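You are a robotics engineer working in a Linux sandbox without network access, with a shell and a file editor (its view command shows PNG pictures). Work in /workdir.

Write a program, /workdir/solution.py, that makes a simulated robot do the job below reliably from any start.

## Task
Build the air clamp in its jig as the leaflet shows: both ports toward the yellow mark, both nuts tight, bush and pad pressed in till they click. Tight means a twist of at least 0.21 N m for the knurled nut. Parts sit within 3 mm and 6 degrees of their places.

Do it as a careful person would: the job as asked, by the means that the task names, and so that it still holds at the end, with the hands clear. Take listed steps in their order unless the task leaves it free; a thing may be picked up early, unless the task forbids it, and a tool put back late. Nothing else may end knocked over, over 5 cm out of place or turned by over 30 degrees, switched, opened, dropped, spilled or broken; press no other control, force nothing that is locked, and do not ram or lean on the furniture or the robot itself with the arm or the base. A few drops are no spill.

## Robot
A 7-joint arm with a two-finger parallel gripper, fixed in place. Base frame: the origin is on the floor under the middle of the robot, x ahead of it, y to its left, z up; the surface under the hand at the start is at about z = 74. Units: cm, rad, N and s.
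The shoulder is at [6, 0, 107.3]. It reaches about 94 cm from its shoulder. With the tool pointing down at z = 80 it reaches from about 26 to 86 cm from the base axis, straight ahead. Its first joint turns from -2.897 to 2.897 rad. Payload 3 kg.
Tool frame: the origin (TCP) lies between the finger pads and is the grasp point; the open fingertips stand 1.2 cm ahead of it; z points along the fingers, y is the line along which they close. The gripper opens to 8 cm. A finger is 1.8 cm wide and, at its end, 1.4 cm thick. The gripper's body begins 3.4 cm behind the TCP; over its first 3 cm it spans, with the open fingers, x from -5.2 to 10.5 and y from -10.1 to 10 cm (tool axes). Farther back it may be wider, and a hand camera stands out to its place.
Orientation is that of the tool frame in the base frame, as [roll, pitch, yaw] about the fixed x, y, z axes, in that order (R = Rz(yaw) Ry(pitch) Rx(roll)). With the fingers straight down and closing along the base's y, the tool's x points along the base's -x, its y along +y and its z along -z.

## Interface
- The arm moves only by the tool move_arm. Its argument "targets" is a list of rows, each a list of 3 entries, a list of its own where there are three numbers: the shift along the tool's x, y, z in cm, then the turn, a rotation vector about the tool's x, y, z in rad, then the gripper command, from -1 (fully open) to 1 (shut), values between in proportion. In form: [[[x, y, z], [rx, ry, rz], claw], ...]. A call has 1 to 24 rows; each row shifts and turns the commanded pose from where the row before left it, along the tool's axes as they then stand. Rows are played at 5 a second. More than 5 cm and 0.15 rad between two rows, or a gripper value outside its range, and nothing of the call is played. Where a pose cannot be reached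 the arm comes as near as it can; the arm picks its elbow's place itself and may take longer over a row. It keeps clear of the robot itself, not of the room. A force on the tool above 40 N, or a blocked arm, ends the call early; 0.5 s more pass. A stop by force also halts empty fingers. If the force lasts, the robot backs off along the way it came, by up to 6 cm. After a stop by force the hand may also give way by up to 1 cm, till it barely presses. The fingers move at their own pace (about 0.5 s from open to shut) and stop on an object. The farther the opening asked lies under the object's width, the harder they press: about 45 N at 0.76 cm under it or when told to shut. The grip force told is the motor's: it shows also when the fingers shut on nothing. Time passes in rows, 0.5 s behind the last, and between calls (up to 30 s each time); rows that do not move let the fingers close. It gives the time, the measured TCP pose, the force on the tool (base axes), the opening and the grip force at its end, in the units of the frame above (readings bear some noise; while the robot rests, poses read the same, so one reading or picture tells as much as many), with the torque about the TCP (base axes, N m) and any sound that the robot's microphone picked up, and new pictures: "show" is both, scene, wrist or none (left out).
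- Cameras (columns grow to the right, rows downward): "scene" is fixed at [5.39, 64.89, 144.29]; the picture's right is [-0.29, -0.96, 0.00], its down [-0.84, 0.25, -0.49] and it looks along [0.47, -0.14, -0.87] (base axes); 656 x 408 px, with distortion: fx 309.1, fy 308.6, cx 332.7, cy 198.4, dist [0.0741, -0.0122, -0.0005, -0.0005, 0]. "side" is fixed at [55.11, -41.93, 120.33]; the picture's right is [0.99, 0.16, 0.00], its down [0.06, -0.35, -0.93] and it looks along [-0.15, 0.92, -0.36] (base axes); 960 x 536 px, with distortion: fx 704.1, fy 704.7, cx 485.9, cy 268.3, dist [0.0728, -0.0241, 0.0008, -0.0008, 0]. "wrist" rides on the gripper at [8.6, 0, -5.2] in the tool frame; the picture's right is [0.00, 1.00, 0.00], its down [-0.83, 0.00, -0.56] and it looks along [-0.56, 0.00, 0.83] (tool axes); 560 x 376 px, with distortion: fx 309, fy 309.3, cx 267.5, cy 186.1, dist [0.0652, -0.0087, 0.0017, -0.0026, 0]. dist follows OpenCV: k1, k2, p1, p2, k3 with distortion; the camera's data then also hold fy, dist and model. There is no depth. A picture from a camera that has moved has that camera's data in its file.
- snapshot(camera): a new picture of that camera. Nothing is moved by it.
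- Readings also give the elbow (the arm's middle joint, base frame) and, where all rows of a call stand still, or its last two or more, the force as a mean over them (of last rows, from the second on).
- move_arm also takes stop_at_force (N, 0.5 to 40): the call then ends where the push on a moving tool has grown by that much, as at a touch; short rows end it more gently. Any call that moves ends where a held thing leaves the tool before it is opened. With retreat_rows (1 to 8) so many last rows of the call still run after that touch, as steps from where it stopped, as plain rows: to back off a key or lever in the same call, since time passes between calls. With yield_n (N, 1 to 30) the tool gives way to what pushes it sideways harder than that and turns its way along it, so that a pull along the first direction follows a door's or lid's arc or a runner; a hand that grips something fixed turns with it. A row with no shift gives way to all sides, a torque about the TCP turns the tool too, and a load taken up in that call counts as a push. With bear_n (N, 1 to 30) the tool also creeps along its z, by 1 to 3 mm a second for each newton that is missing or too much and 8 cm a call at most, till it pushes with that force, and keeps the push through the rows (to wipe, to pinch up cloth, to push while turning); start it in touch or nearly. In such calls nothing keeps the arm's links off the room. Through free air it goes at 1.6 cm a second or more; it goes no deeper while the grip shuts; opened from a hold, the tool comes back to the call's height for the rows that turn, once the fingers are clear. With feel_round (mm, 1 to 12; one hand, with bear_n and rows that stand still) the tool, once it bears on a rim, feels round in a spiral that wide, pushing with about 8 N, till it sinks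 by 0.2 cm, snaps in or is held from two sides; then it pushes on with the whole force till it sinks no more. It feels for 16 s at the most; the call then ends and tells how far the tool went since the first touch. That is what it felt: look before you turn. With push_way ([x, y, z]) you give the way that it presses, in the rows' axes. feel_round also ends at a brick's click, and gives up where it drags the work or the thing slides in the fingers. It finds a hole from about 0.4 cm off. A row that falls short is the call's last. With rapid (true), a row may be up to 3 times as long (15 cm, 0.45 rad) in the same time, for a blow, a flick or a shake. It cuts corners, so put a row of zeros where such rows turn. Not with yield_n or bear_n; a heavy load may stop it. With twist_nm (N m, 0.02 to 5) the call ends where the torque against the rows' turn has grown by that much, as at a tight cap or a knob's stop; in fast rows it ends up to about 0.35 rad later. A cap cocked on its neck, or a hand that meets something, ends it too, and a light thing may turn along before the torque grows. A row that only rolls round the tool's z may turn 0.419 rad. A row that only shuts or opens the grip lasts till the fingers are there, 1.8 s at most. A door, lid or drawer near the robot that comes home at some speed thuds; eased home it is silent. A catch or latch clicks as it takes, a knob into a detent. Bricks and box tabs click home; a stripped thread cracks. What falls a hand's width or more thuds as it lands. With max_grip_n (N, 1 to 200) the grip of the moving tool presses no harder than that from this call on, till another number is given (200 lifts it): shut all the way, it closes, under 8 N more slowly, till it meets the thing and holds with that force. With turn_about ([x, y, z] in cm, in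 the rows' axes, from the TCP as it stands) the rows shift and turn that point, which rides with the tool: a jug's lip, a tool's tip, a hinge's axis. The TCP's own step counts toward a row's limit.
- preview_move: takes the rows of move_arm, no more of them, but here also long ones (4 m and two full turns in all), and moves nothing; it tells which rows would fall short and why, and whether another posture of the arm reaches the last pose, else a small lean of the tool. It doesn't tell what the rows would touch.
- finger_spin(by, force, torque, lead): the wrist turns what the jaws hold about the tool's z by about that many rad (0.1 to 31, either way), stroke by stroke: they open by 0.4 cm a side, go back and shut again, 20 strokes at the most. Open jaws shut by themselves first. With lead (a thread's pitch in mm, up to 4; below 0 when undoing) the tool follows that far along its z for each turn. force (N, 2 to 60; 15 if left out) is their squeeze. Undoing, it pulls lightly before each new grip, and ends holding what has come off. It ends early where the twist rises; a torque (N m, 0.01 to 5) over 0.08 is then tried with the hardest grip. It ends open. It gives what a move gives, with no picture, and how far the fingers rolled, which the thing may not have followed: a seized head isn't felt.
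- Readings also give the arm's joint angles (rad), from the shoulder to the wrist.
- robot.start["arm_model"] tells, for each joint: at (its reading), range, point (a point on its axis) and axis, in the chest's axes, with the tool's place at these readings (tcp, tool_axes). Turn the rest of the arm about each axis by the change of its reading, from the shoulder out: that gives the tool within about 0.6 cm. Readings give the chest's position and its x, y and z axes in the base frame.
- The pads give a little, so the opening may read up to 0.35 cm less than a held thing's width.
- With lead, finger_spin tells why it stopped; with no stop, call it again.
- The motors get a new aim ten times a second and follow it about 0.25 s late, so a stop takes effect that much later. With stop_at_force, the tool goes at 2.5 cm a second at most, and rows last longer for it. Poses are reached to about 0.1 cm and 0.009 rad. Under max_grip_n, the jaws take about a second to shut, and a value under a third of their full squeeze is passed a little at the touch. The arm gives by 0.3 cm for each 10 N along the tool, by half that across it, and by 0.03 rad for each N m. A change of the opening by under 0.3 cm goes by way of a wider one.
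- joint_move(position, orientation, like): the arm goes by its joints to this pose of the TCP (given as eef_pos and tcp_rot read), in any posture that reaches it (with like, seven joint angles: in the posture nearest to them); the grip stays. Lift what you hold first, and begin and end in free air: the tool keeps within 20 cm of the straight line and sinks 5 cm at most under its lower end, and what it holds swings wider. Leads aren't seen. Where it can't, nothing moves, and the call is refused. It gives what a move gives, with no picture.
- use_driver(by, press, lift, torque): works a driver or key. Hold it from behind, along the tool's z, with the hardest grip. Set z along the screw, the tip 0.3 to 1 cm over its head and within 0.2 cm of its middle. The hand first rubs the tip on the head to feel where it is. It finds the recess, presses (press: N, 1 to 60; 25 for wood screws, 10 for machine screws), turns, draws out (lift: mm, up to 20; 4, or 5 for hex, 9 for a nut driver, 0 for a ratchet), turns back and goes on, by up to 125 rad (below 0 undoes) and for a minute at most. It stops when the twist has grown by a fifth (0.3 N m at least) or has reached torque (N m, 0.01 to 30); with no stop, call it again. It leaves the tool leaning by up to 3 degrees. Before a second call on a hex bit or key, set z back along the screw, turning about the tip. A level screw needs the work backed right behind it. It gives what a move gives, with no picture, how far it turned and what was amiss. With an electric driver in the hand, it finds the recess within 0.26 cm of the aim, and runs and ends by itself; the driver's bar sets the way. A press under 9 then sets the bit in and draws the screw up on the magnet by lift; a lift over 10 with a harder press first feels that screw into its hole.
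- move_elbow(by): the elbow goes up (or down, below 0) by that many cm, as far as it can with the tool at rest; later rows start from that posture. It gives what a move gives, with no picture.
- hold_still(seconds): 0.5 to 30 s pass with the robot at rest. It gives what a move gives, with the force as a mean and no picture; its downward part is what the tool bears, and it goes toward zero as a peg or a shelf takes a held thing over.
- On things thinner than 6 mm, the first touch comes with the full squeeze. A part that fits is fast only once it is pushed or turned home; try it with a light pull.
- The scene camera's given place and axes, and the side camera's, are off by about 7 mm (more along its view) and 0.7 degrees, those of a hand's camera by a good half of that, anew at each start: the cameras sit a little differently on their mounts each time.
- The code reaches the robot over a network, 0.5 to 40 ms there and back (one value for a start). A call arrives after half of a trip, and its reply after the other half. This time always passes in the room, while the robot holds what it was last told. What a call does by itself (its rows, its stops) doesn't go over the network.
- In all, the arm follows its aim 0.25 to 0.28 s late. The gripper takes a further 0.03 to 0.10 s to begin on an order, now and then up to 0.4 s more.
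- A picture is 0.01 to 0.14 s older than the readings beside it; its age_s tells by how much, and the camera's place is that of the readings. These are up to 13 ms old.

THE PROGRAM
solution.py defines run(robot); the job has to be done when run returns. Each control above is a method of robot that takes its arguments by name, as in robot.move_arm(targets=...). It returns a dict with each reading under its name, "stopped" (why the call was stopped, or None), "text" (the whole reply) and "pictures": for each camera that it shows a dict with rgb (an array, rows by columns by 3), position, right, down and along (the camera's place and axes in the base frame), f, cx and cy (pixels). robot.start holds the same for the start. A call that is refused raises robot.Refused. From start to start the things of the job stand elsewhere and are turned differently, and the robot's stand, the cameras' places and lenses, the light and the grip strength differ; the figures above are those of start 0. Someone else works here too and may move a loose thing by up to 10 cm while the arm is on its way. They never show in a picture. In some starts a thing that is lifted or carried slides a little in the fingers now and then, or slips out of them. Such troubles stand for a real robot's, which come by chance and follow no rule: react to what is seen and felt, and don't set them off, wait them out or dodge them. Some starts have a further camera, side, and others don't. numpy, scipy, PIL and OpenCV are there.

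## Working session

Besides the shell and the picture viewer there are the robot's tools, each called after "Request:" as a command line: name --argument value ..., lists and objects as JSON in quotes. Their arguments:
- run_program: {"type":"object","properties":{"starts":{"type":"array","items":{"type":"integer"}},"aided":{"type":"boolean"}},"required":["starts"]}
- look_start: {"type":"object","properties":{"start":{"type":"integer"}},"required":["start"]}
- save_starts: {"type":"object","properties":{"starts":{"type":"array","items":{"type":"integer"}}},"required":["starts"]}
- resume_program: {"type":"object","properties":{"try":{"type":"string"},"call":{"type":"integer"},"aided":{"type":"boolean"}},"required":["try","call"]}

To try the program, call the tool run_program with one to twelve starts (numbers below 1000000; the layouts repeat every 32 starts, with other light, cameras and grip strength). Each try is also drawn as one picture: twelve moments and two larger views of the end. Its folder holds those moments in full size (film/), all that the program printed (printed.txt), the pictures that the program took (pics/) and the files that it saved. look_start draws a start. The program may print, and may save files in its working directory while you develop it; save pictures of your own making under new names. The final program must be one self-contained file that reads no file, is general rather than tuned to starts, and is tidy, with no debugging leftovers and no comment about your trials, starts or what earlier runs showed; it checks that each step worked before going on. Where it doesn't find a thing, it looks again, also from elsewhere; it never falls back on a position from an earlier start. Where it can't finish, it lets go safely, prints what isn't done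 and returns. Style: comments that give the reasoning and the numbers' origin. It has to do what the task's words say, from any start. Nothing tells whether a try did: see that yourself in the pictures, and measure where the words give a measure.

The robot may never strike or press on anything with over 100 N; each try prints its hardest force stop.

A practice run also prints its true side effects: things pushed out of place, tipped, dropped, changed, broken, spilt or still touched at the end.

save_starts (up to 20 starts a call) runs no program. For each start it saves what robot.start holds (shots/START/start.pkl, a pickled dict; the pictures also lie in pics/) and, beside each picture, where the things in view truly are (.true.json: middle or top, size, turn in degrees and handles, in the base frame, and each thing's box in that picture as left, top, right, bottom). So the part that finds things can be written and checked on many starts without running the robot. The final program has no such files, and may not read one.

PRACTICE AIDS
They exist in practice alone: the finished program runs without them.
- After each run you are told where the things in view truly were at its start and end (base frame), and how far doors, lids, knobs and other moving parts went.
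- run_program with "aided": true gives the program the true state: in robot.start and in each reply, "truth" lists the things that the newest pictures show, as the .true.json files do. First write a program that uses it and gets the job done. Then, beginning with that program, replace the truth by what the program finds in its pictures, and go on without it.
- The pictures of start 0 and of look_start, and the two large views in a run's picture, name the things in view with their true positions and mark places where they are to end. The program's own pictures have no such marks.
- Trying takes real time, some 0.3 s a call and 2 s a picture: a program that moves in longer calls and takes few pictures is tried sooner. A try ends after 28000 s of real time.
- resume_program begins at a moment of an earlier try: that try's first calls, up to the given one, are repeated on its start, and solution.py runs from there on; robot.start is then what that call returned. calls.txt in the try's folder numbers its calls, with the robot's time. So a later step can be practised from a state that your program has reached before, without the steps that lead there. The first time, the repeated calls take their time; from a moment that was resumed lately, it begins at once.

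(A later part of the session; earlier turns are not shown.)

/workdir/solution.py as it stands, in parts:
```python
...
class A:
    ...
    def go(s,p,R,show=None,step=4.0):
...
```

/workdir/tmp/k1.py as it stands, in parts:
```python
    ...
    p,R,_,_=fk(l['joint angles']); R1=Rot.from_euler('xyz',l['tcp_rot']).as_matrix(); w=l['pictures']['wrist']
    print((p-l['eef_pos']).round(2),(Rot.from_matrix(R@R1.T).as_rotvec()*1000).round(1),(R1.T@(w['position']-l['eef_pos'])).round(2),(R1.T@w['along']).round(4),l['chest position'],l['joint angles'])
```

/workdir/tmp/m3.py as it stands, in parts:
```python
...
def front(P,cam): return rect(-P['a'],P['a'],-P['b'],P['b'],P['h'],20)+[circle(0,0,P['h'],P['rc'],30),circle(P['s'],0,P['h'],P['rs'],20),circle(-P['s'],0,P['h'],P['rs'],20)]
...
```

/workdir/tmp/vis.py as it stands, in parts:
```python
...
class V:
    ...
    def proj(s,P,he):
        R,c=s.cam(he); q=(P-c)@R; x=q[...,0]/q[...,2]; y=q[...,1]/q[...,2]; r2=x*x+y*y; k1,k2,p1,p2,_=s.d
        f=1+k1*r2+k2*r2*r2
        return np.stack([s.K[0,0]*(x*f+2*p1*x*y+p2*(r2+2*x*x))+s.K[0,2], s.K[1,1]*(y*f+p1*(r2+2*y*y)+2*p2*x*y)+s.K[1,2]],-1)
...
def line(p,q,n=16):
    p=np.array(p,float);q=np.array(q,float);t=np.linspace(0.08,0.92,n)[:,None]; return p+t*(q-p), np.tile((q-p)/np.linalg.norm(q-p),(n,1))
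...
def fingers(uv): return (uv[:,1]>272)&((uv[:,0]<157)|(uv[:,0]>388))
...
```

View /workdir/tmp/o.png

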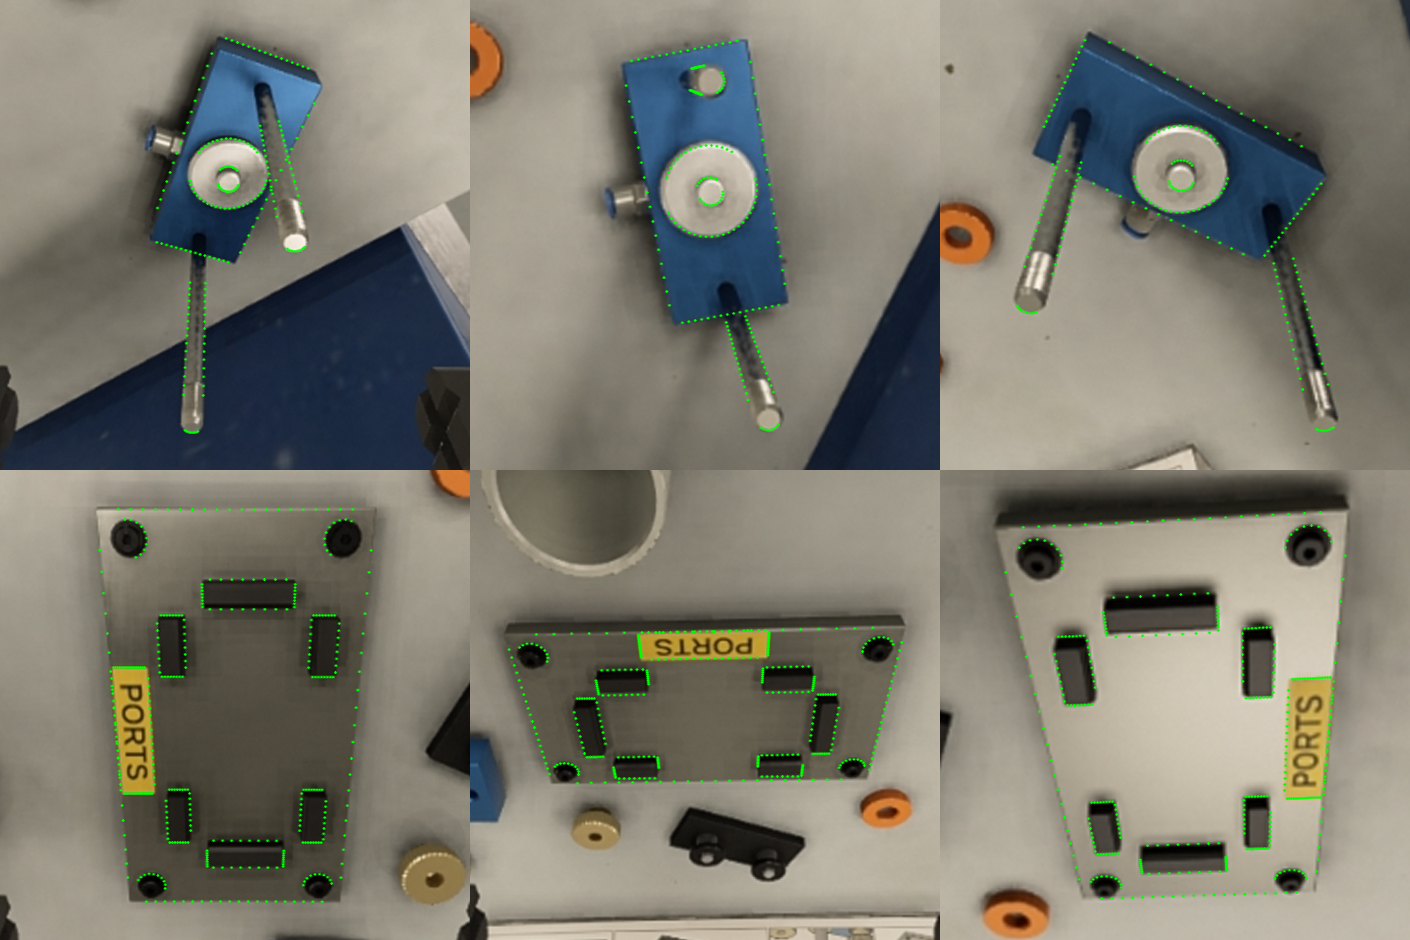

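```bash
cd /workdir/tmp; cat > h1.py <<'E'
from vis import *
B=[(-.9,.9,4,5.4,-.6,1.2),(-1.05,1.05,4,6.6,-3.4,-.6),(-.9,.9,-5.4,-4,-.6,1.2),(-1.05,1.05,-6.6,-4,-3.4,-.6),(-2.1,2.1,-10.1,10.1,-5,-3.4),(-2.7,2.7,-10.1,10.1,-7,-5),(-3.2,3.2,-10.4,10.4,-10,-7),(-5.2,-2.6,-1.5,1.5,-8.4,-4.4),(7.3,11.3,-1.5,1.5,-8.3,-4.3),(-4.4,4.4,-10,4.4,-16,-10)]
ims=[]
for i in (12,20,23,8,14,6):
    d=pickle.load(open(f'../shots/{i}/start.pkl','rb'));v=V(d['pictures']['side']);he=np.zeros(6)
    R=Rot.from_euler('xyz',d['tcp_rot']).as_matrix();p=np.array(d['eef_pos'])
    c=v.proj(p+[-2,0,6],he); s=600/(26*v.K[0,0]/np.linalg.norm(p-v.c0)); M=np.array([[s,0,300-s*c[0]],[0,s,230-s*c[1]]])
    im=cv2.warpAffine(v.rgb[...,::-1].copy(),M,(600,440),flags=cv2.INTER_CUBIC)
    for b in B:
        C=np.array([[b[0+(k&1)],b[2+(k>>1&1)],b[4+(k>>2)]] for k in range(8)])@R.T+p; u=v.proj(C,he)@M[:,:2].T+M[:,2]
        for a in range(8):
            for m in (1,2,4):
                if a&m: cv2.line(im,tuple(u[a].astype(int).tolist()),tuple(u[a-m].astype(int).tolist()),(0,200,0),1,cv2.LINE_AA)
    ims.append(im)
low=np.hstack([cv2.resize(cv2.imread(f'../shots/{i}/pics/000_side.png'),(600,335)) for i in (4,25,27)])
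cv2.imwrite('o.png',np.vstack([np.hstack(ims[:3]),np.hstack(ims[3:]),low]))
for l in pickle.load(open('../runs/006_start0/log.pkl','rb'))[:12]: print(l['joint angles'],l['elbow'])
E
python3 h1.py
```

```text
[0.908, 0.515, -0.164, 1.759, 0.086, 1.169, -0.042] [21.18, 16.9, 130.69]
[0.798, 0.37, -0.035, 2.011, -0.262, 0.784, -1.344] [19.69, 13.74, 133.9]
[0.574, 0.431, 0.185, 1.904, -0.168, 0.723, -2.737] [22.33, 12.6, 132.54]
[0.803, 0.4, -0.058, 2.037, -0.07, 0.771, -0.801] [20.3, 13.88, 133.42]
[1.014, 0.386, -0.262, 2.0, 0.421, 0.815, 1.265] [17.95, 15.23, 133.63]
[0.984, 0.01, -0.215, 2.524, -0.007, 0.456, 0.026] [11.94, 5.62, 138.95]
[0.78, 0.372, -0.244, 1.957, 0.305, 0.873, -1.946] [20.87, 11.7, 133.9]
[1.173, 0.543, -0.094, 1.674, 0.188, 0.904, -1.424] [15.89, 21.12, 130.2]
[1.358, 0.529, -0.225, 1.714, 0.143, 0.913, -0.63] [12.72, 22.16, 130.27]
[1.229, 1.154, -0.211, 0.49, 0.208, 1.881, -0.056] [18.59, 29.72, 112.88]
[1.484, 0.546, -0.288, 1.669, 0.182, 0.955, 0.834] [10.21, 22.9, 130.25]
[1.578, 0.115, -0.243, 2.328, 0.042, 0.7, 0.908] [7.72, 11.6, 137.8]
```

View /workdir/tmp/o.png

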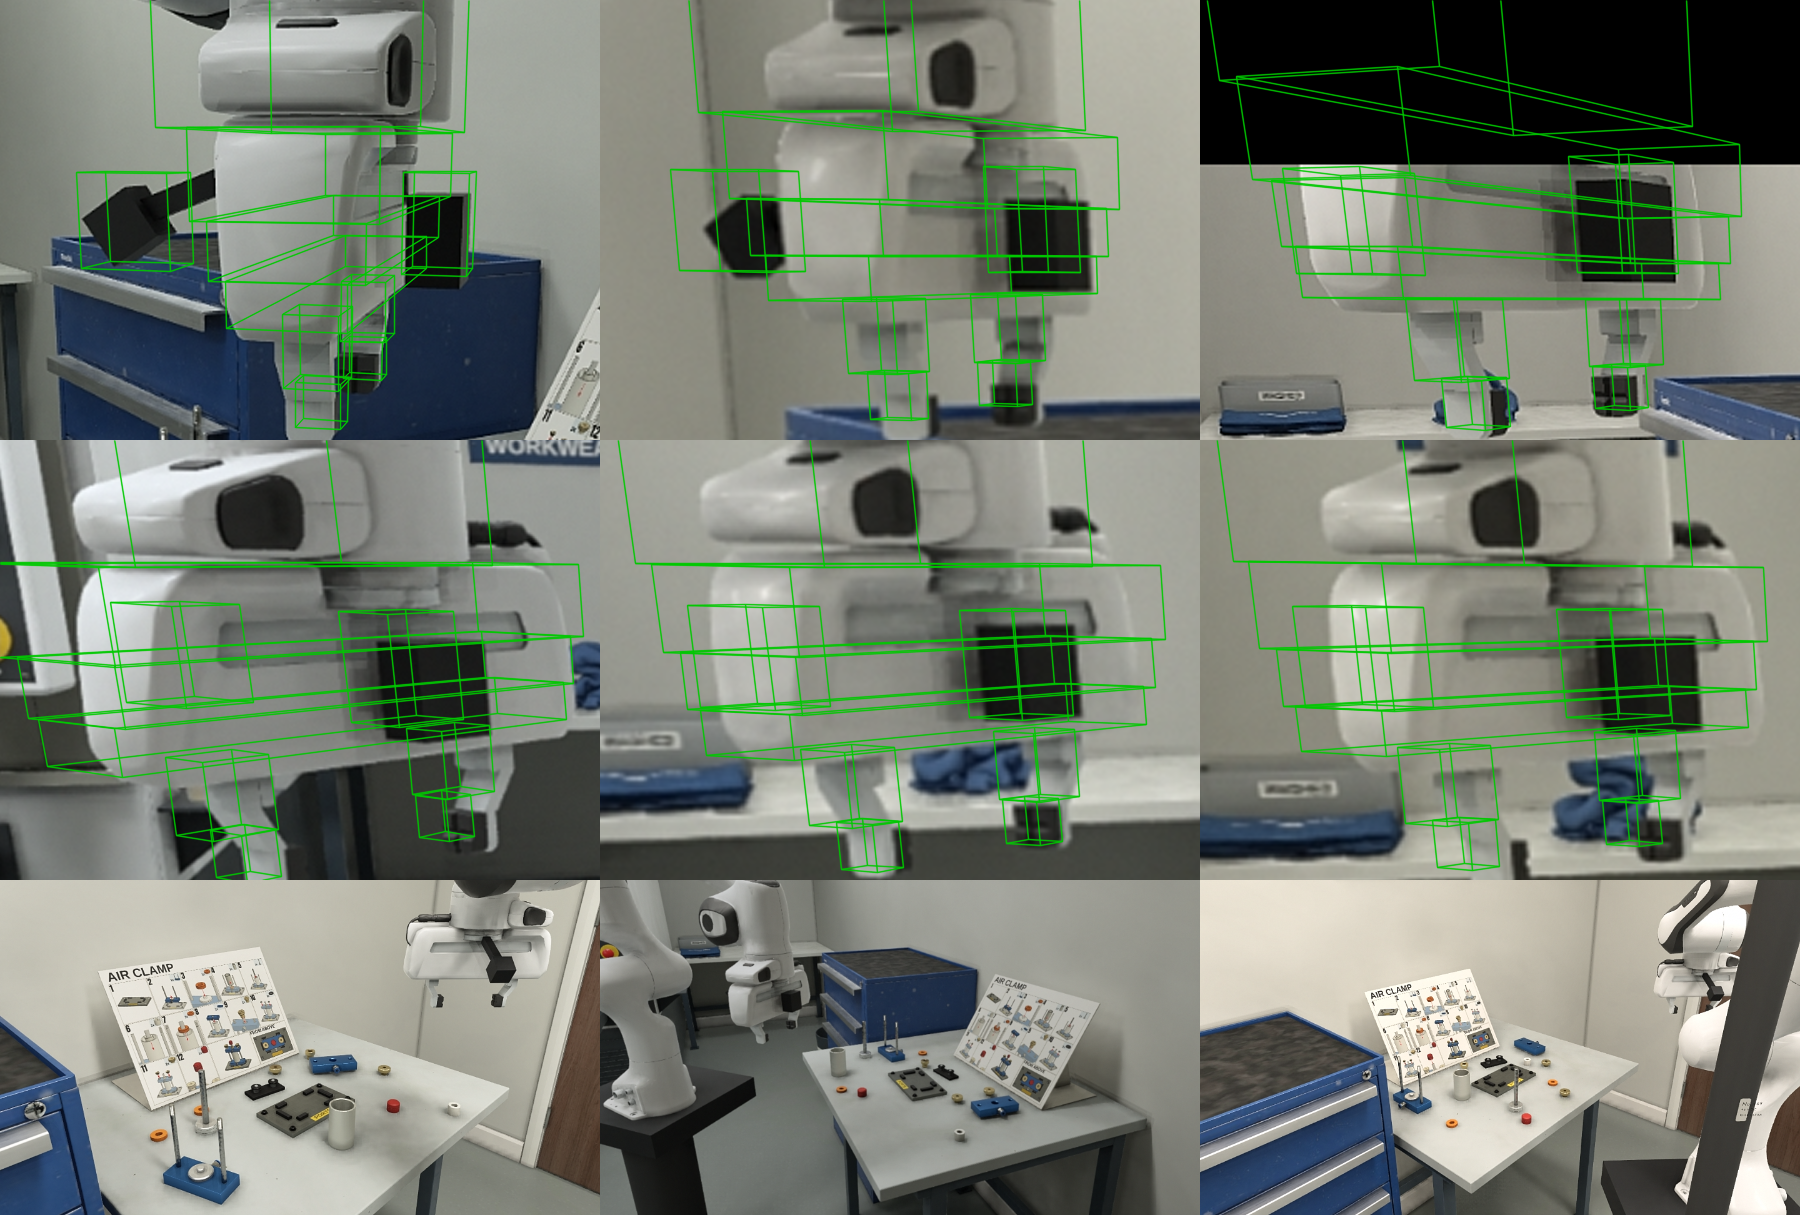

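```bash
mkdir -p /workdir/src; cd /workdir/src; cat > a_geometry.py <<'E'
"""Builds the air clamp in its jig, in the leaflet's order.

Everything is located with the wrist camera, by fitting the parts' outlines to its pictures. The
camera's mounting error is first calibrated on the jig. Each part is looked at before it is
gripped, measured again in the fingers, lowered by feel and checked once it is let go.
Units: cm, rad, N. Part sizes were measured in calibrated close-ups of the parts.
"""
import cv2
import numpy as np
from scipy.spatial.transform import Rotation

UP = np.array([0.0, 0.0, 1.0])
BENCH_Z = 74.0                               # given; refined by the calibration
SHOULDER = np.array([6.0, 0.0, 107.3])       # given
TIP, PAD_HALF, PALM = 1.2, 0.9, 3.4          # given: fingertips ahead, half a finger, body behind


class Trouble(Exception):
    """A step did not work out."""


# ------------------------------------------------------------------------------------ geometry

def rotation(vector):
    return Rotation.from_rotvec(vector).as_matrix()


def turn_z(angle):
    c, s = np.cos(angle), np.sin(angle)
    return np.array([[c, -s, 0.0], [s, c, 0.0], [0.0, 0.0, 1.0]])


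def wrap(angle):
    return (angle + np.pi) % (2 * np.pi) - np.pi


def polar(angle, radius=1.0):
    return np.array([radius * np.cos(angle), radius * np.sin(angle), 0.0])


def bearing(point):
    """Direction of a point as seen from the shoulder."""
    return np.arctan2(point[1] - SHOULDER[1], point[0] - SHOULDER[0])


def apart(a, b):
    """Horizontal distance."""
    return float(np.hypot(a[0] - b[0], a[1] - b[1]))


class Pose:
    """A rigid transform: place p and axes R (as columns)."""

    def __init__(self, p=(0.0, 0.0, 0.0), R=np.eye(3)):
        self.p, self.R = np.array(p, float), np.array(R, float)

    def __matmul__(self, other):
        return Pose(self.apply(other.p), self.R @ other.R)

    def inverse(self):
        return Pose(-self.p @ self.R, self.R.T)

    def apply(self, points):
        return np.asarray(points, float) @ self.R.T + self.p

    def local(self, points):
        return (np.asarray(points, float) - self.p) @ self.R

    def shifted(self, by):
        return Pose(self.p + by, self.R)

    def nudged(self, twist):
        """Shifted by twist[:3] and turned about its own origin by twist[3:], in the outer axes."""
        return Pose(self.p + twist[:3], rotation(twist[3:]) @ self.R)

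    @property
    def yaw(self):
        return np.arctan2(self.R[1, 0], self.R[0, 0])

    @property
    def tilt(self):
        return np.arccos(np.clip(self.R[2, 2], -1.0, 1.0))


def standing(x, y, z, yaw=0.0):
    return Pose((x, y, z), turn_z(yaw))


def tool_axes(heading, lean=0.0):
    """Fingers down with the camera looking toward `heading`; `lean` tips them that way too."""
    return turn_z(heading) @ rotation([0.0, -lean, 0.0]) @ np.diag([-1.0, 1.0, -1.0])


def heading_of(R):
    return np.arctan2(-R[0, 1], R[1, 1])


# -------------------------------------------------------------------------------------- shapes

class Shape:
    """A rigid thing made of upright tubes and boxes, with the edges that a picture shows of it.

    tubes: (x, y, bore radius, radius, z0, z1, chamfer); boxes: (x0, x1, y0, y1, z0, z1).
    dark_boxes show their outline only; of blank_boxes no edge is used. marks are further lines.
    """

    def __init__(self, tubes=(), boxes=(), dark_boxes=(), blank_boxes=(), bores=(), marks=(),
                 spacing=0.25):
        self.tubes = np.array(tubes, float).reshape(-1, 7)
        self.boxes = np.array([*boxes, *dark_boxes, *blank_boxes], float).reshape(-1, 6)
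        self.spacing = spacing
        curves = [self._line(a, b) for a, b in marks]
        curves += [self._circle(*bore) for bore in bores]
        for x, y, bore, radius, z0, z1, chamfer in self.tubes:
            half = chamfer / 2                       # a chamfered rim shows at its middle
            for z in (z0 + half, z1 - half):
                curves.append(self._circle(x, y, z, radius - half))
                if bore:
                    curves.append(self._circle(x, y, z, bore + half))
        for box in boxes:
            curves += [self._line(a, b) for a, b, _, _ in self._box_edges(box)]
        self._fixed = curves
        self._dark = [(self._line(a, b), a, n, m)
                      for box in dark_boxes for a, b, n, m in self._box_edges(box)]
        corners = [(x + s * r, y + s * r, z) for x, y, _, r, z0, z1, _ in self.tubes
                   for s, z in ((-1, z0), (1, z1))]
        corners += [tuple(box[k::2]) for box in self.boxes for k in (0, 1)]
        corners += [end for mark in marks for end in mark]
        self.low, self.high = np.min(corners, axis=0), np.max(corners, axis=0)
        self.middle = (self.low + self.high) / 2
        self.reach = np.linalg.norm(self.high - self.low) / 2

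    def _line(self, a, b):
        a, b = np.array(a, float), np.array(b, float)
        length = np.linalg.norm(b - a)
        count = max(2, int(length / (1.6 * self.spacing)))
        share = (np.arange(count)[:, None] + 1.0) / (count + 1)
        return a + share * (b - a), np.tile((b - a) / length, (count, 1))

    def _circle(self, x, y, z, radius):
        count = int(np.clip(2 * np.pi * radius / self.spacing, 14, 44))
        a = np.linspace(0, 2 * np.pi, count, endpoint=False)
        return (np.c_[x + radius * np.cos(a), y + radius * np.sin(a), np.full(count, z)],
                np.c_[-np.sin(a), np.cos(a), np.zeros(count)])

    @staticmethod
    def _box_edges(box):
        """Each edge of some length, with the normals of the two faces that meet in it."""
        span, axes = np.reshape(box, (3, 2)).astype(float), np.eye(3)
        for k in range(3):
            if span[k, 1] - span[k, 0] < 0.95:
                continue
            i, j = (k + 1) % 3, (k + 2) % 3
            for u in (0, 1):
                for v in (0, 1):
                    base = axes[i] * span[i, u] + axes[j] * span[j, v]
                    yield (base + axes[k] * span[k, 0], base + axes[k] * span[k, 1],
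                           axes[i] * (2 * u - 1), axes[j] * (2 * v - 1))

    def edges(self, eye):
        """Points and tangents of the edges that `eye` sees, all in the shape's own axes."""
        curves = list(self._fixed)
        curves += [line for line, a, n, m in self._dark if ((eye - a) @ n) * ((eye - a) @ m) < 0]
        for x, y, _, radius, z0, z1, chamfer in self.tubes:
            distance = np.hypot(eye[0] - x, eye[1] - y)
            if z1 - z0 > 0.85 and distance > 1.5 * radius:
                toward, off = np.arctan2(eye[1] - y, eye[0] - x), np.arccos(radius / distance)
                for side in (-1, 1):
                    foot = np.array([x, y, 0.0]) + polar(toward + side * off, radius)
                    curves.append(self._line(foot + UP * (z0 + chamfer), foot + UP * (z1 - chamfer)))
        points, tangents = (np.vstack(c) for c in zip(*curves))
        shown = ~self.hides(points, eye, own=True)
        return points[shown], tangents[shown]

    def hides(self, points, eye, own=False):
        """Which points have this shape between them and the eye.

        For its own edges the shape is taken a little thinner, for other things a little thicker,
        so that no edge is looked for right beside the outline of something in front.
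        """
        ray = eye - points
        ray = np.where(np.abs(ray) < 1e-9, 1e-9, ray)
        hidden = np.zeros(len(points), bool)
        for x, y, bore, radius, z0, z1, chamfer in self.tubes:
            grow = -(0.02 + chamfer / 2) if own else 0.12
            grow_z = (-(0.01 + chamfer / 2), -(0.01 + chamfer / 2)) if own else (0.0, 0.12)
            ends = (np.array([[z0 - grow_z[0]], [z1 + grow_z[1]]]) - points[:, 2]) / ray[:, 2]
            t0, t1 = np.clip(ends.min(0), 0, 1), np.clip(ends.max(0), 0, 1)
            start, flat = points[:, :2] - (x, y), ray[:, :2]
            nearest = np.clip(-(start * flat).sum(1) / (flat * flat).sum(1), t0, t1)
            r = [np.hypot(*(start + t[:, None] * flat).T) for t in (nearest, t0, t1)]
            hit = (t1 > t0) & (r[0] < radius + grow)
            hidden |= hit & (np.maximum(r[1], r[2]) > bore - grow) if bore else hit
        for box in self.boxes:
            grow = -0.02 if own else 0.12
            a, b = (box[0::2] - grow - points) / ray, (box[1::2] + grow - points) / ray
            hidden |= np.maximum(np.minimum(a, b).max(1), 0) < np.minimum(np.maximum(a, b).min(1), 1)
        return hidden


def outline(x0, x1, y0, y1, z):
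    corners = [(x0, y0, z), (x1, y0, z), (x1, y1, z), (x0, y1, z)]
    return [(corners[k], corners[k - 1]) for k in range(4)]


def mirrored(x0, x1, *rest):
    return [(x0, x1, *rest), (-x1, -x0, *rest)]


# A part's origin is the middle of its underside. The ports, and the jig's yellow mark, lie at -y.
TIE = 4.4                                    # tie rods either side of the axis
PLATE = 1.0                                  # thickness of the jig's plate
SHAPES = {
    "jig": Shape(
        dark_boxes=mirrored(5.6, 6.6, -1.8, 1.8, PLATE, 1.7) + mirrored(2.8, 5.2, 2.6, 3.6, PLATE, 1.7)
        + mirrored(2.8, 5.2, -3.6, -2.6, PLATE, 1.7),
        blank_boxes=[(-9.15, 9.15, -5.75, 4.75, 0, PLATE)],
        marks=outline(-3.0, 3.0, -5.73, -4.2, PLATE) + outline(-9.14, 9.14, -5.74, 4.74, PLATE)),
    "rear block": Shape(
        boxes=[(-5.48, 5.48, -2.48, 2.48, 0, 1.97)], blank_boxes=[(-0.7, 0.7, -4.2, -2.5, 0.4, 1.8)],
        tubes=[(0, 0, 0, 1.95, 1.97, 2.5, 0.12), (0, 0, 0, 0.52, 2.5, 3.2, 0.1),
               (TIE, 0, 0, 0.38, 1.97, 13.2, 0.12), (-TIE, 0, 0, 0.38, 1.97, 13.2, 0.12)]),
    "front block": Shape(
        boxes=[(-5.48, 5.48, -2.48, 2.48, 0, 2.58)], blank_boxes=[(-0.7, 0.7, -4.2, -2.5, 0.8, 2.3)],
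        bores=[(0, 0, 2.58, 1.01), (TIE, 0, 2.58, 0.56), (-TIE, 0, 2.58, 0.56)]),
    "ring": Shape(tubes=[(0, 0, 0.62, 1.5, 0, 0.8, 0.08)], spacing=0.2),
    "barrel": Shape(tubes=[(0, 0, 2.06, 2.33, 0, 8.0, 0.05)]),
    "piston": Shape(tubes=[(0, 0, 0, 1.95, 0, 1.55, 0.08), (0, 0, 0, 0.58, 1.55, 12.6, 0.16)]),
    "spacer": Shape(tubes=[(0, 0, 0.61, 1.2, 0, 2.0, 0.04)], spacing=0.2),
    "bush": Shape(tubes=[(0, 0, 0, 0.9, 0, 1.4, 0.1), (0, 0, 0.61, 1.32, 1.4, 2.3, 0.08)], spacing=0.2),
    "washer": Shape(tubes=[(0, 0, 0.44, 1.15, 0, 0.4, 0.04)], spacing=0.15),
    "nut": Shape(tubes=[(0, 0, 0, 0.72, 0, 0.9, 0.1), (0, 0, 0.41, 1.48, 0.9, 1.8, 0.08)], spacing=0.2),
    "pad": Shape(tubes=[(0, 0, 0, 1.3, 0, 2.0, 0.14)], spacing=0.2),
    "holder": Shape(
        dark_boxes=[(-4.18, 4.18, -1.78, 1.78, 0, 0.78)],
        bores=[(2.2, 0, 2.33, 0.38), (-2.2, 0, 2.33, 0.38)]),
}


def finger_boxes(opening):
    """Both fingers in the tool's axes: the given tip, and the thicker shank behind it."""
    w = opening / 2
    boxes = [(-PAD_HALF, PAD_HALF, w, w + 1.45, -0.7, TIP), (-1.05, 1.05, w + 0.1, w + 2.0, -1.6, -0.7),
             (-1.05, 1.05, w + 0.1, w + 2.65, -PALM, -1.6)]
    return boxes + [(x0, x1, -y1, -y0, z0, z1) for x0, x1, y0, y1, z0, z1 in boxes]


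class Part:
    """A thing of the job. Its pose is in the base frame, or in the tool's while it is held."""

    def __init__(self, kind, pose):
        self.kind, self.shape, self.pose = kind, SHAPES[kind], pose
        self.held = False
        self.fitted = False                  # built into the clamp

    def world(self, tool):
        return tool @ self.pose if self.held else self.pose
E
cat > b_vision.py <<'E'


# -------------------------------------------------------------------------------------- vision

class Mount:
    """Where the wrist camera sits on the tool; shared by all views, so calibrating updates them."""

    def __init__(self, reading):
        picture = reading["pictures"]["wrist"]
        axes = np.c_[picture["right"], picture["down"], picture["along"]]
        camera = Pose(picture["position"], Rotation.from_matrix(axes).as_matrix())
        self.pose = tool_pose(reading).inverse() @ camera


def tool_pose(reading):
    return Pose(reading["eef_pos"], Rotation.from_euler("xyz", reading["tcp_rot"]).as_matrix())


class View:
    """One wrist picture with the tool's pose at that moment."""

    def __init__(self, reading, mount):
        picture = reading["pictures"]["wrist"]
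        self.mount, self.tool = mount, tool_pose(reading)
        self.fingers = Shape(blank_boxes=finger_boxes(reading["opening"]))
        self.focal = np.array([picture["f"], picture["fy"]])
        self.centre = np.array([picture["cx"], picture["cy"]])
        self.distortion = picture["dist"]
        image = cv2.GaussianBlur(picture["rgb"].astype(np.float32), (0, 0), 0.6)
        # Most of the brighter pixels show the grey bench: they set white balance and exposure.
        sample = image[::4, ::4].reshape(-1, 3)
        level = sample.sum(1)
        bench = np.median(sample[level >= np.percentile(level, 55)], axis=0)
        self.image = image / bench.astype(np.float32)
        self.size = np.array(image.shape[1::-1])

    @property
    def camera(self):
        return self.tool @ self.mount.pose

    def project(self, points):
        """Pixels of base-frame points; what lies behind or far beside the camera goes off-picture."""
        q = self.camera.local(points)
        depth = np.maximum(q[..., 2], 1e-3)
        x, y = np.clip(q[..., 0] / depth, -1.6, 1.6), np.clip(q[..., 1] / depth, -1.6, 1.6)
        k1, k2, p1, p2, _ = self.distortion
        r2 = x * x + y * y
        radial = 1 + k1 * r2 + k2 * r2 * r2
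        bent = np.stack([x * radial + 2 * p1 * x * y + p2 * (r2 + 2 * x * x),
                         y * radial + 2 * p2 * x * y + p1 * (r2 + 2 * y * y)], -1)
        return bent * self.focal + self.centre

    def inside(self, pixels, margin=4):
        return ((pixels > margin) & (pixels < self.size - 1 - margin)).all(-1)

    def clear(self, points, others=()):
        """Which points are in the picture and hidden neither by the fingers nor by other parts."""
        eye = self.camera.p
        shown = self.inside(self.project(points))
        if not shown.any():
            return shown
        shown &= ~self.fingers.hides(self.tool.local(points), self.tool.local(eye))
        rays = points - eye
        rays /= np.linalg.norm(rays, axis=1)[:, None]
        for other in others:
            pose = other.world(self.tool)
            middle = pose.apply(other.shape.middle) - eye
            if (middle @ middle - (rays @ middle) ** 2).min() < (other.shape.reach + 0.3) ** 2:
                shown &= ~other.shape.hides(pose.local(points), pose.local(eye))
        return shown

    def sample(self, pixels, mode=cv2.INTER_LINEAR):
        grid = np.asarray(pixels, np.float32).reshape(len(pixels), -1, 2)
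        values = cv2.remap(self.image, grid[..., 0], grid[..., 1], mode, borderMode=cv2.BORDER_REPLICATE)
        return values.reshape(*np.shape(pixels)[:-1], 3)

    def edge_offsets(self, pixels, normals, radius):
        """Distance along each normal to the likeliest edge within `radius` pixels, and its contrast."""
        step = 0.5
        t = np.arange(-radius - 1.0, radius + 1.01, step)
        line = pixels[:, None] + t[None, :, None] * normals[:, None]
        profile = self.sample(line, cv2.INTER_CUBIC)
        slope, t = np.linalg.norm(profile[:, 2:] - profile[:, :-2], axis=2), t[1:-1]
        peak = (slope[:, 1:-1] >= slope[:, :-2]) & (slope[:, 1:-1] > slope[:, 2:])
        merit = np.sqrt(slope[:, 1:-1]) * peak * np.exp(-0.8 * (t[1:-1] / radius) ** 2)
        rows, k = np.arange(len(pixels)), merit.argmax(1) + 1
        a, b, c = slope[rows, k - 1], slope[rows, k], slope[rows, k + 1]
        offset = t[k] + step * np.clip(0.5 * (a - c) / (a - 2 * b + c - 1e-9), -1, 1)
        return offset, b * peak[rows, k - 1]


FAINT_EDGE = 0.035        # contrast per pixel (bench = 1) that stands clear of grain and soft shadows
ON_BENCH = (1.0, 1.0, 0, 0, 0, 0.2)          # how free a fit is in x, y, z and the turns about them


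class Match:
    """A part's visible edge points in one view, and how far the picture's edges lie from them."""

    def __init__(self, part, view, others, radius):
        pose, camera = part.world(view.tool), view.camera
        points, tangents = part.shape.edges(pose.local(camera.p))
        points, tangents = pose.apply(points), tangents @ pose.R.T
        shown = view.clear(points, [other for other in others if other is not part])
        self.share = shown.mean() if len(shown) else 0.0
        self.count = int(shown.sum())
        self.points = points[shown]
        if not self.count:
            return
        self.pixels = view.project(self.points)
        along = view.project(self.points + 0.01 * tangents[shown]) - self.pixels
        normals = along[:, ::-1] * (-1, 1) / (np.linalg.norm(along, axis=1)[:, None] + 1e-12)
        self.offset, contrast = view.edge_offsets(self.pixels, normals, radius)
        self.found = contrast > FAINT_EDGE
        self.weight = self.found * np.minimum(contrast / 0.12, 1.0)
        # Pixels moved along the normal for each cm that a point moves in the base frame.
        q = camera.local(self.points)
        flat = normals * view.focal / q[:, 2:]
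        self.gradient = np.c_[flat, -(flat * q[:, :2]).sum(1) / q[:, 2]] @ camera.R.T

    def jacobian(self, frame, origin):
        """Pixels per unit of a twist about `origin`, given in the axes `frame`."""
        return np.c_[self.gradient @ frame, np.cross(self.points - origin, self.gradient) @ frame]


def fit(parts, views, others=(), freedom=ON_BENCH, radii=(6, 4, 2.5, 1.5, 1.5), mount_freedom=None):
    """Moves the parts until their outlines lie on the pictures' edges (robust Gauss-Newton).

    `freedom` is the spread expected about the first guess; 0 holds that coordinate. With
    `mount_freedom` the camera's mount is fitted along with them.
    """
    spread = np.concatenate([freedom] * len(parts) + [mount_freedom or (0,) * 6]).astype(float)
    free, moved = np.flatnonzero(spread), np.zeros(len(spread))
    for radius in radii:
        blocks, offsets, weights = [], [], []
        for k, part in enumerate(parts):
            for view in views:
                match = Match(part, view, others, radius)
                if match.count < 6:
                    continue
                block = np.zeros((match.count, len(spread)))
                frame = view.tool.R if part.held else np.eye(3)
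                block[:, 6 * k:6 * k + 6] = match.jacobian(frame, part.world(view.tool).p)
                block[:, -6:] = -match.jacobian(view.tool.R, view.camera.p)
                blocks.append(block[:, free])
                offsets.append(match.offset)
                weights.append(match.weight)
        if not blocks:
            return
        J, offset, weight = np.vstack(blocks), np.concatenate(offsets), np.concatenate(weights)
        # Neighbouring edge points share their errors, so each counts as if it were 1.5 px unsure.
        prior, step = (1.5 / spread[free]) ** 2, np.zeros(len(free))
        for scale in (radius, radius / 2, radius / 3, radius / 3):
            w = weight / (1 + ((offset - J @ step) / scale) ** 2) ** 2
            step = np.linalg.solve(J.T @ (J * w[:, None]) + np.diag(prior),
                                   J.T @ (w * offset) - prior * moved[free])
        twists = np.zeros(len(spread))
        twists[free] = step
        moved += twists
        for k, part in enumerate(parts):
            part.pose = part.pose.nudged(twists[6 * k:6 * k + 6])
        views[0].mount.pose = views[0].mount.pose.nudged(twists[-6:])


def support(part, views, others=()):
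    """Share of the part's visible outline that the pictures bear out, and how much of it is in view."""
    hits = count = seen = 0
    for view in views:
        match = Match(part, view, others, 2.0)
        if match.count:
            hits += (match.found & (np.abs(match.offset) < 1.0)).sum()
            count += match.count
            seen = max(seen, match.share)
    return hits / max(count, 1), seen


class Plan:
    """A regular grid on a level plane, onto which pictures are laid as if seen from above."""

    def __init__(self, middle, half, cell):
        self.cell, self.corner = cell, np.array(middle[:2], float) - half
        count = int(2 * half / cell)
        self.xy = self.corner + cell * np.stack(np.meshgrid(np.arange(count), np.arange(count)), -1)

    def lay(self, view, z):
        """The picture on the plane at height z, and where it covers that plane."""
        points = np.dstack([self.xy, np.full(self.xy.shape[:2], z)])
        pixels = view.project(points)
        covered = view.inside(pixels, 2)
        coarse = points[::3, ::3]
        hidden = view.fingers.hides(view.tool.local(coarse.reshape(-1, 3)), view.mount.pose.p)
        hidden = cv2.dilate(hidden.reshape(coarse.shape[:2]).astype(np.uint8), np.ones((3, 3), np.uint8))
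        covered &= cv2.resize(hidden, covered.shape[::-1], interpolation=cv2.INTER_NEAREST) == 0
        return view.sample(pixels), covered

    def blobs(self, mask, gap):
        """Middle, length, width and direction of each patch, gaps up to `gap` being closed."""
        kernel = cv2.getStructuringElement(cv2.MORPH_ELLIPSE, (int(gap / self.cell) | 1,) * 2)
        closed = cv2.morphologyEx(mask.astype(np.uint8), cv2.MORPH_CLOSE, kernel)
        for contour in cv2.findContours(closed, cv2.RETR_EXTERNAL, cv2.CHAIN_APPROX_SIMPLE)[0]:
            middle, (a, b), angle = cv2.minAreaRect(contour)
            yield (self.corner + self.cell * np.array(middle), self.cell * (max(a, b) + 1),
                   self.cell * (min(a, b) + 1), np.radians(angle) + (a < b) * np.pi / 2)


def colours(image):
    """Masks of the job's colours in a white-balanced picture, by ratios that shading leaves alone."""
    r, g, b = np.moveaxis(image + 0.02, -1, 0)
    return {
        "blue": (b > 1.45 * r) & (b > 1.08 * g),
        "red": (r > 2.1 * g) & (g < 1.45 * b),
        "orange": (r > 1.45 * g) & (g > 1.45 * b),
        "yellow": (r < 1.45 * g) & (r > 0.95 * g) & (g > 1.28 * b),
        "black": np.maximum(np.maximum(r, g), b) < 0.36,
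    }


def find_jig(view, bench_z):
    """The jig, if this view shows it: a yellow strip of the mark's size with the fences beside it."""
    plan = Plan(view.tool.p, 60.0, 0.2)
    image, covered = plan.lay(view, bench_z + PLATE)
    best, best_score = None, 0.5
    for middle, length, width, angle in plan.blobs(colours(image)["yellow"] & covered, 0.7):
        if not (4.5 < length < 7.5 and 1.0 < width < 2.6):
            continue
        for yaw in (angle + side + off for side in (0, np.pi) for off in (-0.07, 0, 0.07)):
            jig = Part("jig", standing(*(middle + polar(yaw + np.pi / 2, 4.96)[:2]), bench_z, yaw))
            fit([jig], [view], freedom=(1, 1, 0.7, 0, 0, 0.2), radii=(5, 4, 3, 2, 1.5))
            score, seen = support(jig, [view])
            if score > best_score and seen > 0.6:
                best, best_score = jig, score
    return best
E
cat > c_arm.py <<'E'


# ----------------------------------------------------------------------------------------- arm

HEADING_RANGE = (-1.55, 3.3)    # heading less bearing that keeps joint 7 well within its range
SETTLE = 3                      # resting rows: the arm lags 0.3 s and a picture is 0.14 s old


def wrist_point(tool):
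    """Where joints 5 and 6 meet: 20.7 behind the TCP and 8.8 toward the robot (from arm_model)."""
    z = tool.R[:, 2]
    outward = np.cross(polar(bearing(tool.p) + np.pi / 2), z)
    return tool.p - 20.7 * z + 8.8 * outward / np.linalg.norm(outward)


def stretch(tool):
    """Shoulder to wrist; 71.9 with the arm straight (from arm_model)."""
    return float(np.linalg.norm(wrist_point(tool) - SHOULDER))


def twist_of(tool):
    """The heading relative to the bearing, on the branch that joint 7 allows."""
    middle = sum(HEADING_RANGE) / 2
    return middle + wrap(heading_of(tool.R) - bearing(tool.p) - middle)


class Arm:
    """Moves the tool to poses in the base frame. `aim` is the commanded pose, `tool` the measured."""

    def __init__(self, robot):
        self.robot, self.reading = robot, robot.start
        self.mount = Mount(robot.start)
        self.aim, self.claw = self.tool, -1.0

    @property
    def tool(self):
        return tool_pose(self.reading)

    @property
    def opening(self):
        return self.reading["opening"]

    def take(self, reading, keeps_aim=False):
        self.reading = reading
        if reading["stopped"] or not keeps_aim:
            self.aim = self.tool
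        return reading

    def play(self, poses, look=False, rest=0, **options):
        """Runs through the poses, a row each. Returns why it stopped early, or None."""
        poses = list(poses)
        poses += [poses[-1] if poses else self.aim] * max(rest, SETTLE * look)
        while poses:
            rows = []
            for pose in poses[:24]:
                step = self.aim.inverse() @ pose
                rows.append([step.p.tolist(), Rotation.from_matrix(step.R).as_rotvec().tolist(), self.claw])
                self.aim = pose
            poses = poses[24:]
            if look and not poses:
                options["show"] = "wrist"
            if self.take(self.robot.move_arm(targets=rows, **options), keeps_aim=True)["stopped"]:
                return self.reading["stopped"]
        return None

    def line(self, goal, step=3.0, start=None):
        """Poses along the straight way to the goal; rows stay within 5 cm and 0.15 rad."""
        start = start or self.aim
        turn = Rotation.from_matrix(goal.R @ start.R.T).as_rotvec()
        count = int(max(np.linalg.norm(goal.p - start.p) / step, np.linalg.norm(turn) / 0.12)) + 1
        return [start.nudged(np.r_[goal.p - start.p, turn] * k / count) for k in range(1, count + 1)]

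    def swing(self, goal, start=None):
        """Poses round the shoulder to the goal, with the hand turning the way joint 7 can."""
        ends = []
        for pose in (start or self.aim, goal):
            lean = Rotation.from_matrix(tool_axes(heading_of(pose.R)).T @ pose.R).as_rotvec()
            ends.append(np.r_[bearing(pose.p), apart(pose.p, SHOULDER), pose.p[2], twist_of(pose), lean])
        a, b = ends
        way = np.hypot(np.linalg.norm(b[1:3] - a[1:3]), (b[0] - a[0]) * max(a[1], b[1]))
        turn = np.hypot(b[0] + b[3] - a[0] - a[3], np.linalg.norm(b[4:] - a[4:]))
        count = int(1.25 * max(way / 4.2, turn / 0.135)) + 1
        poses = []
        for k in range(1, count + 1):
            share = k / count
            s = a + (b - a) * (share - 0.2 * np.sin(2 * np.pi * share) / (2 * np.pi))   # eased ends
            place = SHOULDER * (1, 1, 0) + polar(s[0], s[1]) + UP * s[2]
            poses.append(Pose(place, tool_axes(s[0] + s[3]) @ rotation(s[4:])))
        return poses

    def view(self):
        """A picture from where the arm rests, taken with the last move if that asked for one."""
        if "wrist" not in self.reading["pictures"] or self.reading["stopped"]:
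            self.play([], look=True)
        return View(self.reading, self.mount)
E
cat > dev_survey.py <<'E'


def run(robot):
    import pickle
    arm = Arm(robot); log = []
    def shot(goal):
        stop = arm.play(arm.swing(goal), look=True)
        if stop: print('STOP', stop)
        v = arm.view(); log.append({k: x for k, x in arm.reading.items() if k != 'truth'}); return v
    def over(a, r, z=107, lean=-0.3, tw=0.0):
        return Pose(SHOULDER * (1, 1, 0) + polar(a, r) + UP * z, tool_axes(a + tw, lean))
    arm.play(arm.line(Pose([*arm.tool.p[:2], 110], arm.tool.R)))
    a0 = bearing(arm.tool.p); jig = None
    for da in (0, 0.5 * np.sign(0.7 - a0), -0.5 * np.sign(0.7 - a0), 1.0, -1.0):
        jig = find_jig(shot(over(a0 + da, 52, 110)), BENCH_Z)
        if jig: break
    n0 = len(log)
    a = bearing(jig.pose.p); r = apart(jig.pose.p, SHOULDER)
    print('jig', n0, jig.pose.p, jig.pose.yaw, a, r)
    for da, rr in ((-0.5, 46), (0, 44), (0.5, 46), (0.45, 66), (0.15, 66), (-0.15, 66), (-0.45, 66)):
        shot(over(a + da, rr))
    for tw, lean, d in ((0, -0.35, 26), (-1.3, 0.0, 29), (1.5, -0.1, 28), (3.0, -0.5, 26), (2.6, 0.05, 30)):
        cam = Pose((0, 0, 0), tool_axes(a + tw, lean)) @ arm.mount.pose
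        g = Pose(jig.pose.p + UP - d * cam.R[:, 2] - cam.p, tool_axes(a + tw, lean)); print(g.p, stretch(g))
        shot(g)
    pickle.dump((n0, jig.pose.p, jig.pose.yaw, log), open('log.pkl', 'wb'))
E
cat a_geometry.py b_vision.py c_arm.py dev_survey.py > ../solution.py; cd ..; cat > tmp/t1.py <<'E'
import sys,pickle,time; sys.path.insert(0,'/workdir')
from solution import *
for i in range(32):
    d=pickle.load(open(f'/workdir/shots/{i}/start.pkl','rb')); v=View(d,Mount(d)); t=time.time(); j=find_jig(v,74.)
    print(i,j and (j.pose.p.round(1).tolist(),round(j.pose.yaw,2),np.round(support(j,[v]),2).tolist()),round(time.time()-t,2),end=' | ')
E
python3 tmp/t1.py
```

```text
0 ([49.4, 42.1, 74.0], np.float64(-0.8), [0.92, 1.0]) 0.94 | 1 None 0.17 | 2 ([57.1, 41.4, 73.5], np.float64(-0.78), [0.95, 0.97]) 0.26 | 3 ([49.6, 42.3, 73.8], np.float64(-0.78), [0.96, 1.0]) 0.25 | 4 ([53.6, 38.3, 74.3], np.float64(-0.79), [0.89, 0.96]) 0.22 | 5 ([60.3, 31.5, 73.6], np.float64(-0.79), [0.97, 1.0]) 0.24 | 6 ([46.8, 45.8, 74.4], np.float64(-0.79), [0.82, 1.0]) 0.33 | 7 None 0.1 | 8 None 0.15 | 9 None 0.28 | 10 None 0.19 | 11 None 0.15 | 12 None 0.18 | 13 ([45.7, 45.3, 74.7], np.float64(-0.79), [0.99, 0.93]) 0.3 | 14 ([50.1, 42.0, 73.6], np.float64(-0.78), [0.86, 1.0]) 0.31 | 15 ([57.0, 41.3, 74.2], np.float64(-0.8), [0.84, 0.7]) 0.27 | 16 None 0.21 | 17 None 0.15 | 18 ([53.3, 31.0, 73.4], np.float64(-0.78), [0.96, 0.63]) 0.21 | 19 None 0.13 | 20 ([50.6, 41.5, 73.8], np.float64(-0.78), [0.88, 1.0]) 0.53 | 21 ([63.4, 42.2, 74.8], np.float64(-0.79), [0.88, 1.0]) 0.24 | 22 None 0.11 | 23 None 0.11 | 24 ([46.0, 45.4, 74.7], np.float64(-0.79), [0.94, 0.92]) 0.21 | 25 None 0.11 | 26 ([50.0, 42.3, 74.1], np.float64(-0.78), [0.94, 1.0]) 0.49 | 27 None 0.11 | 28 None 0.13 | 29 None 0.14 | 30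 None 0.11 | 31 None 0.11 | 
```

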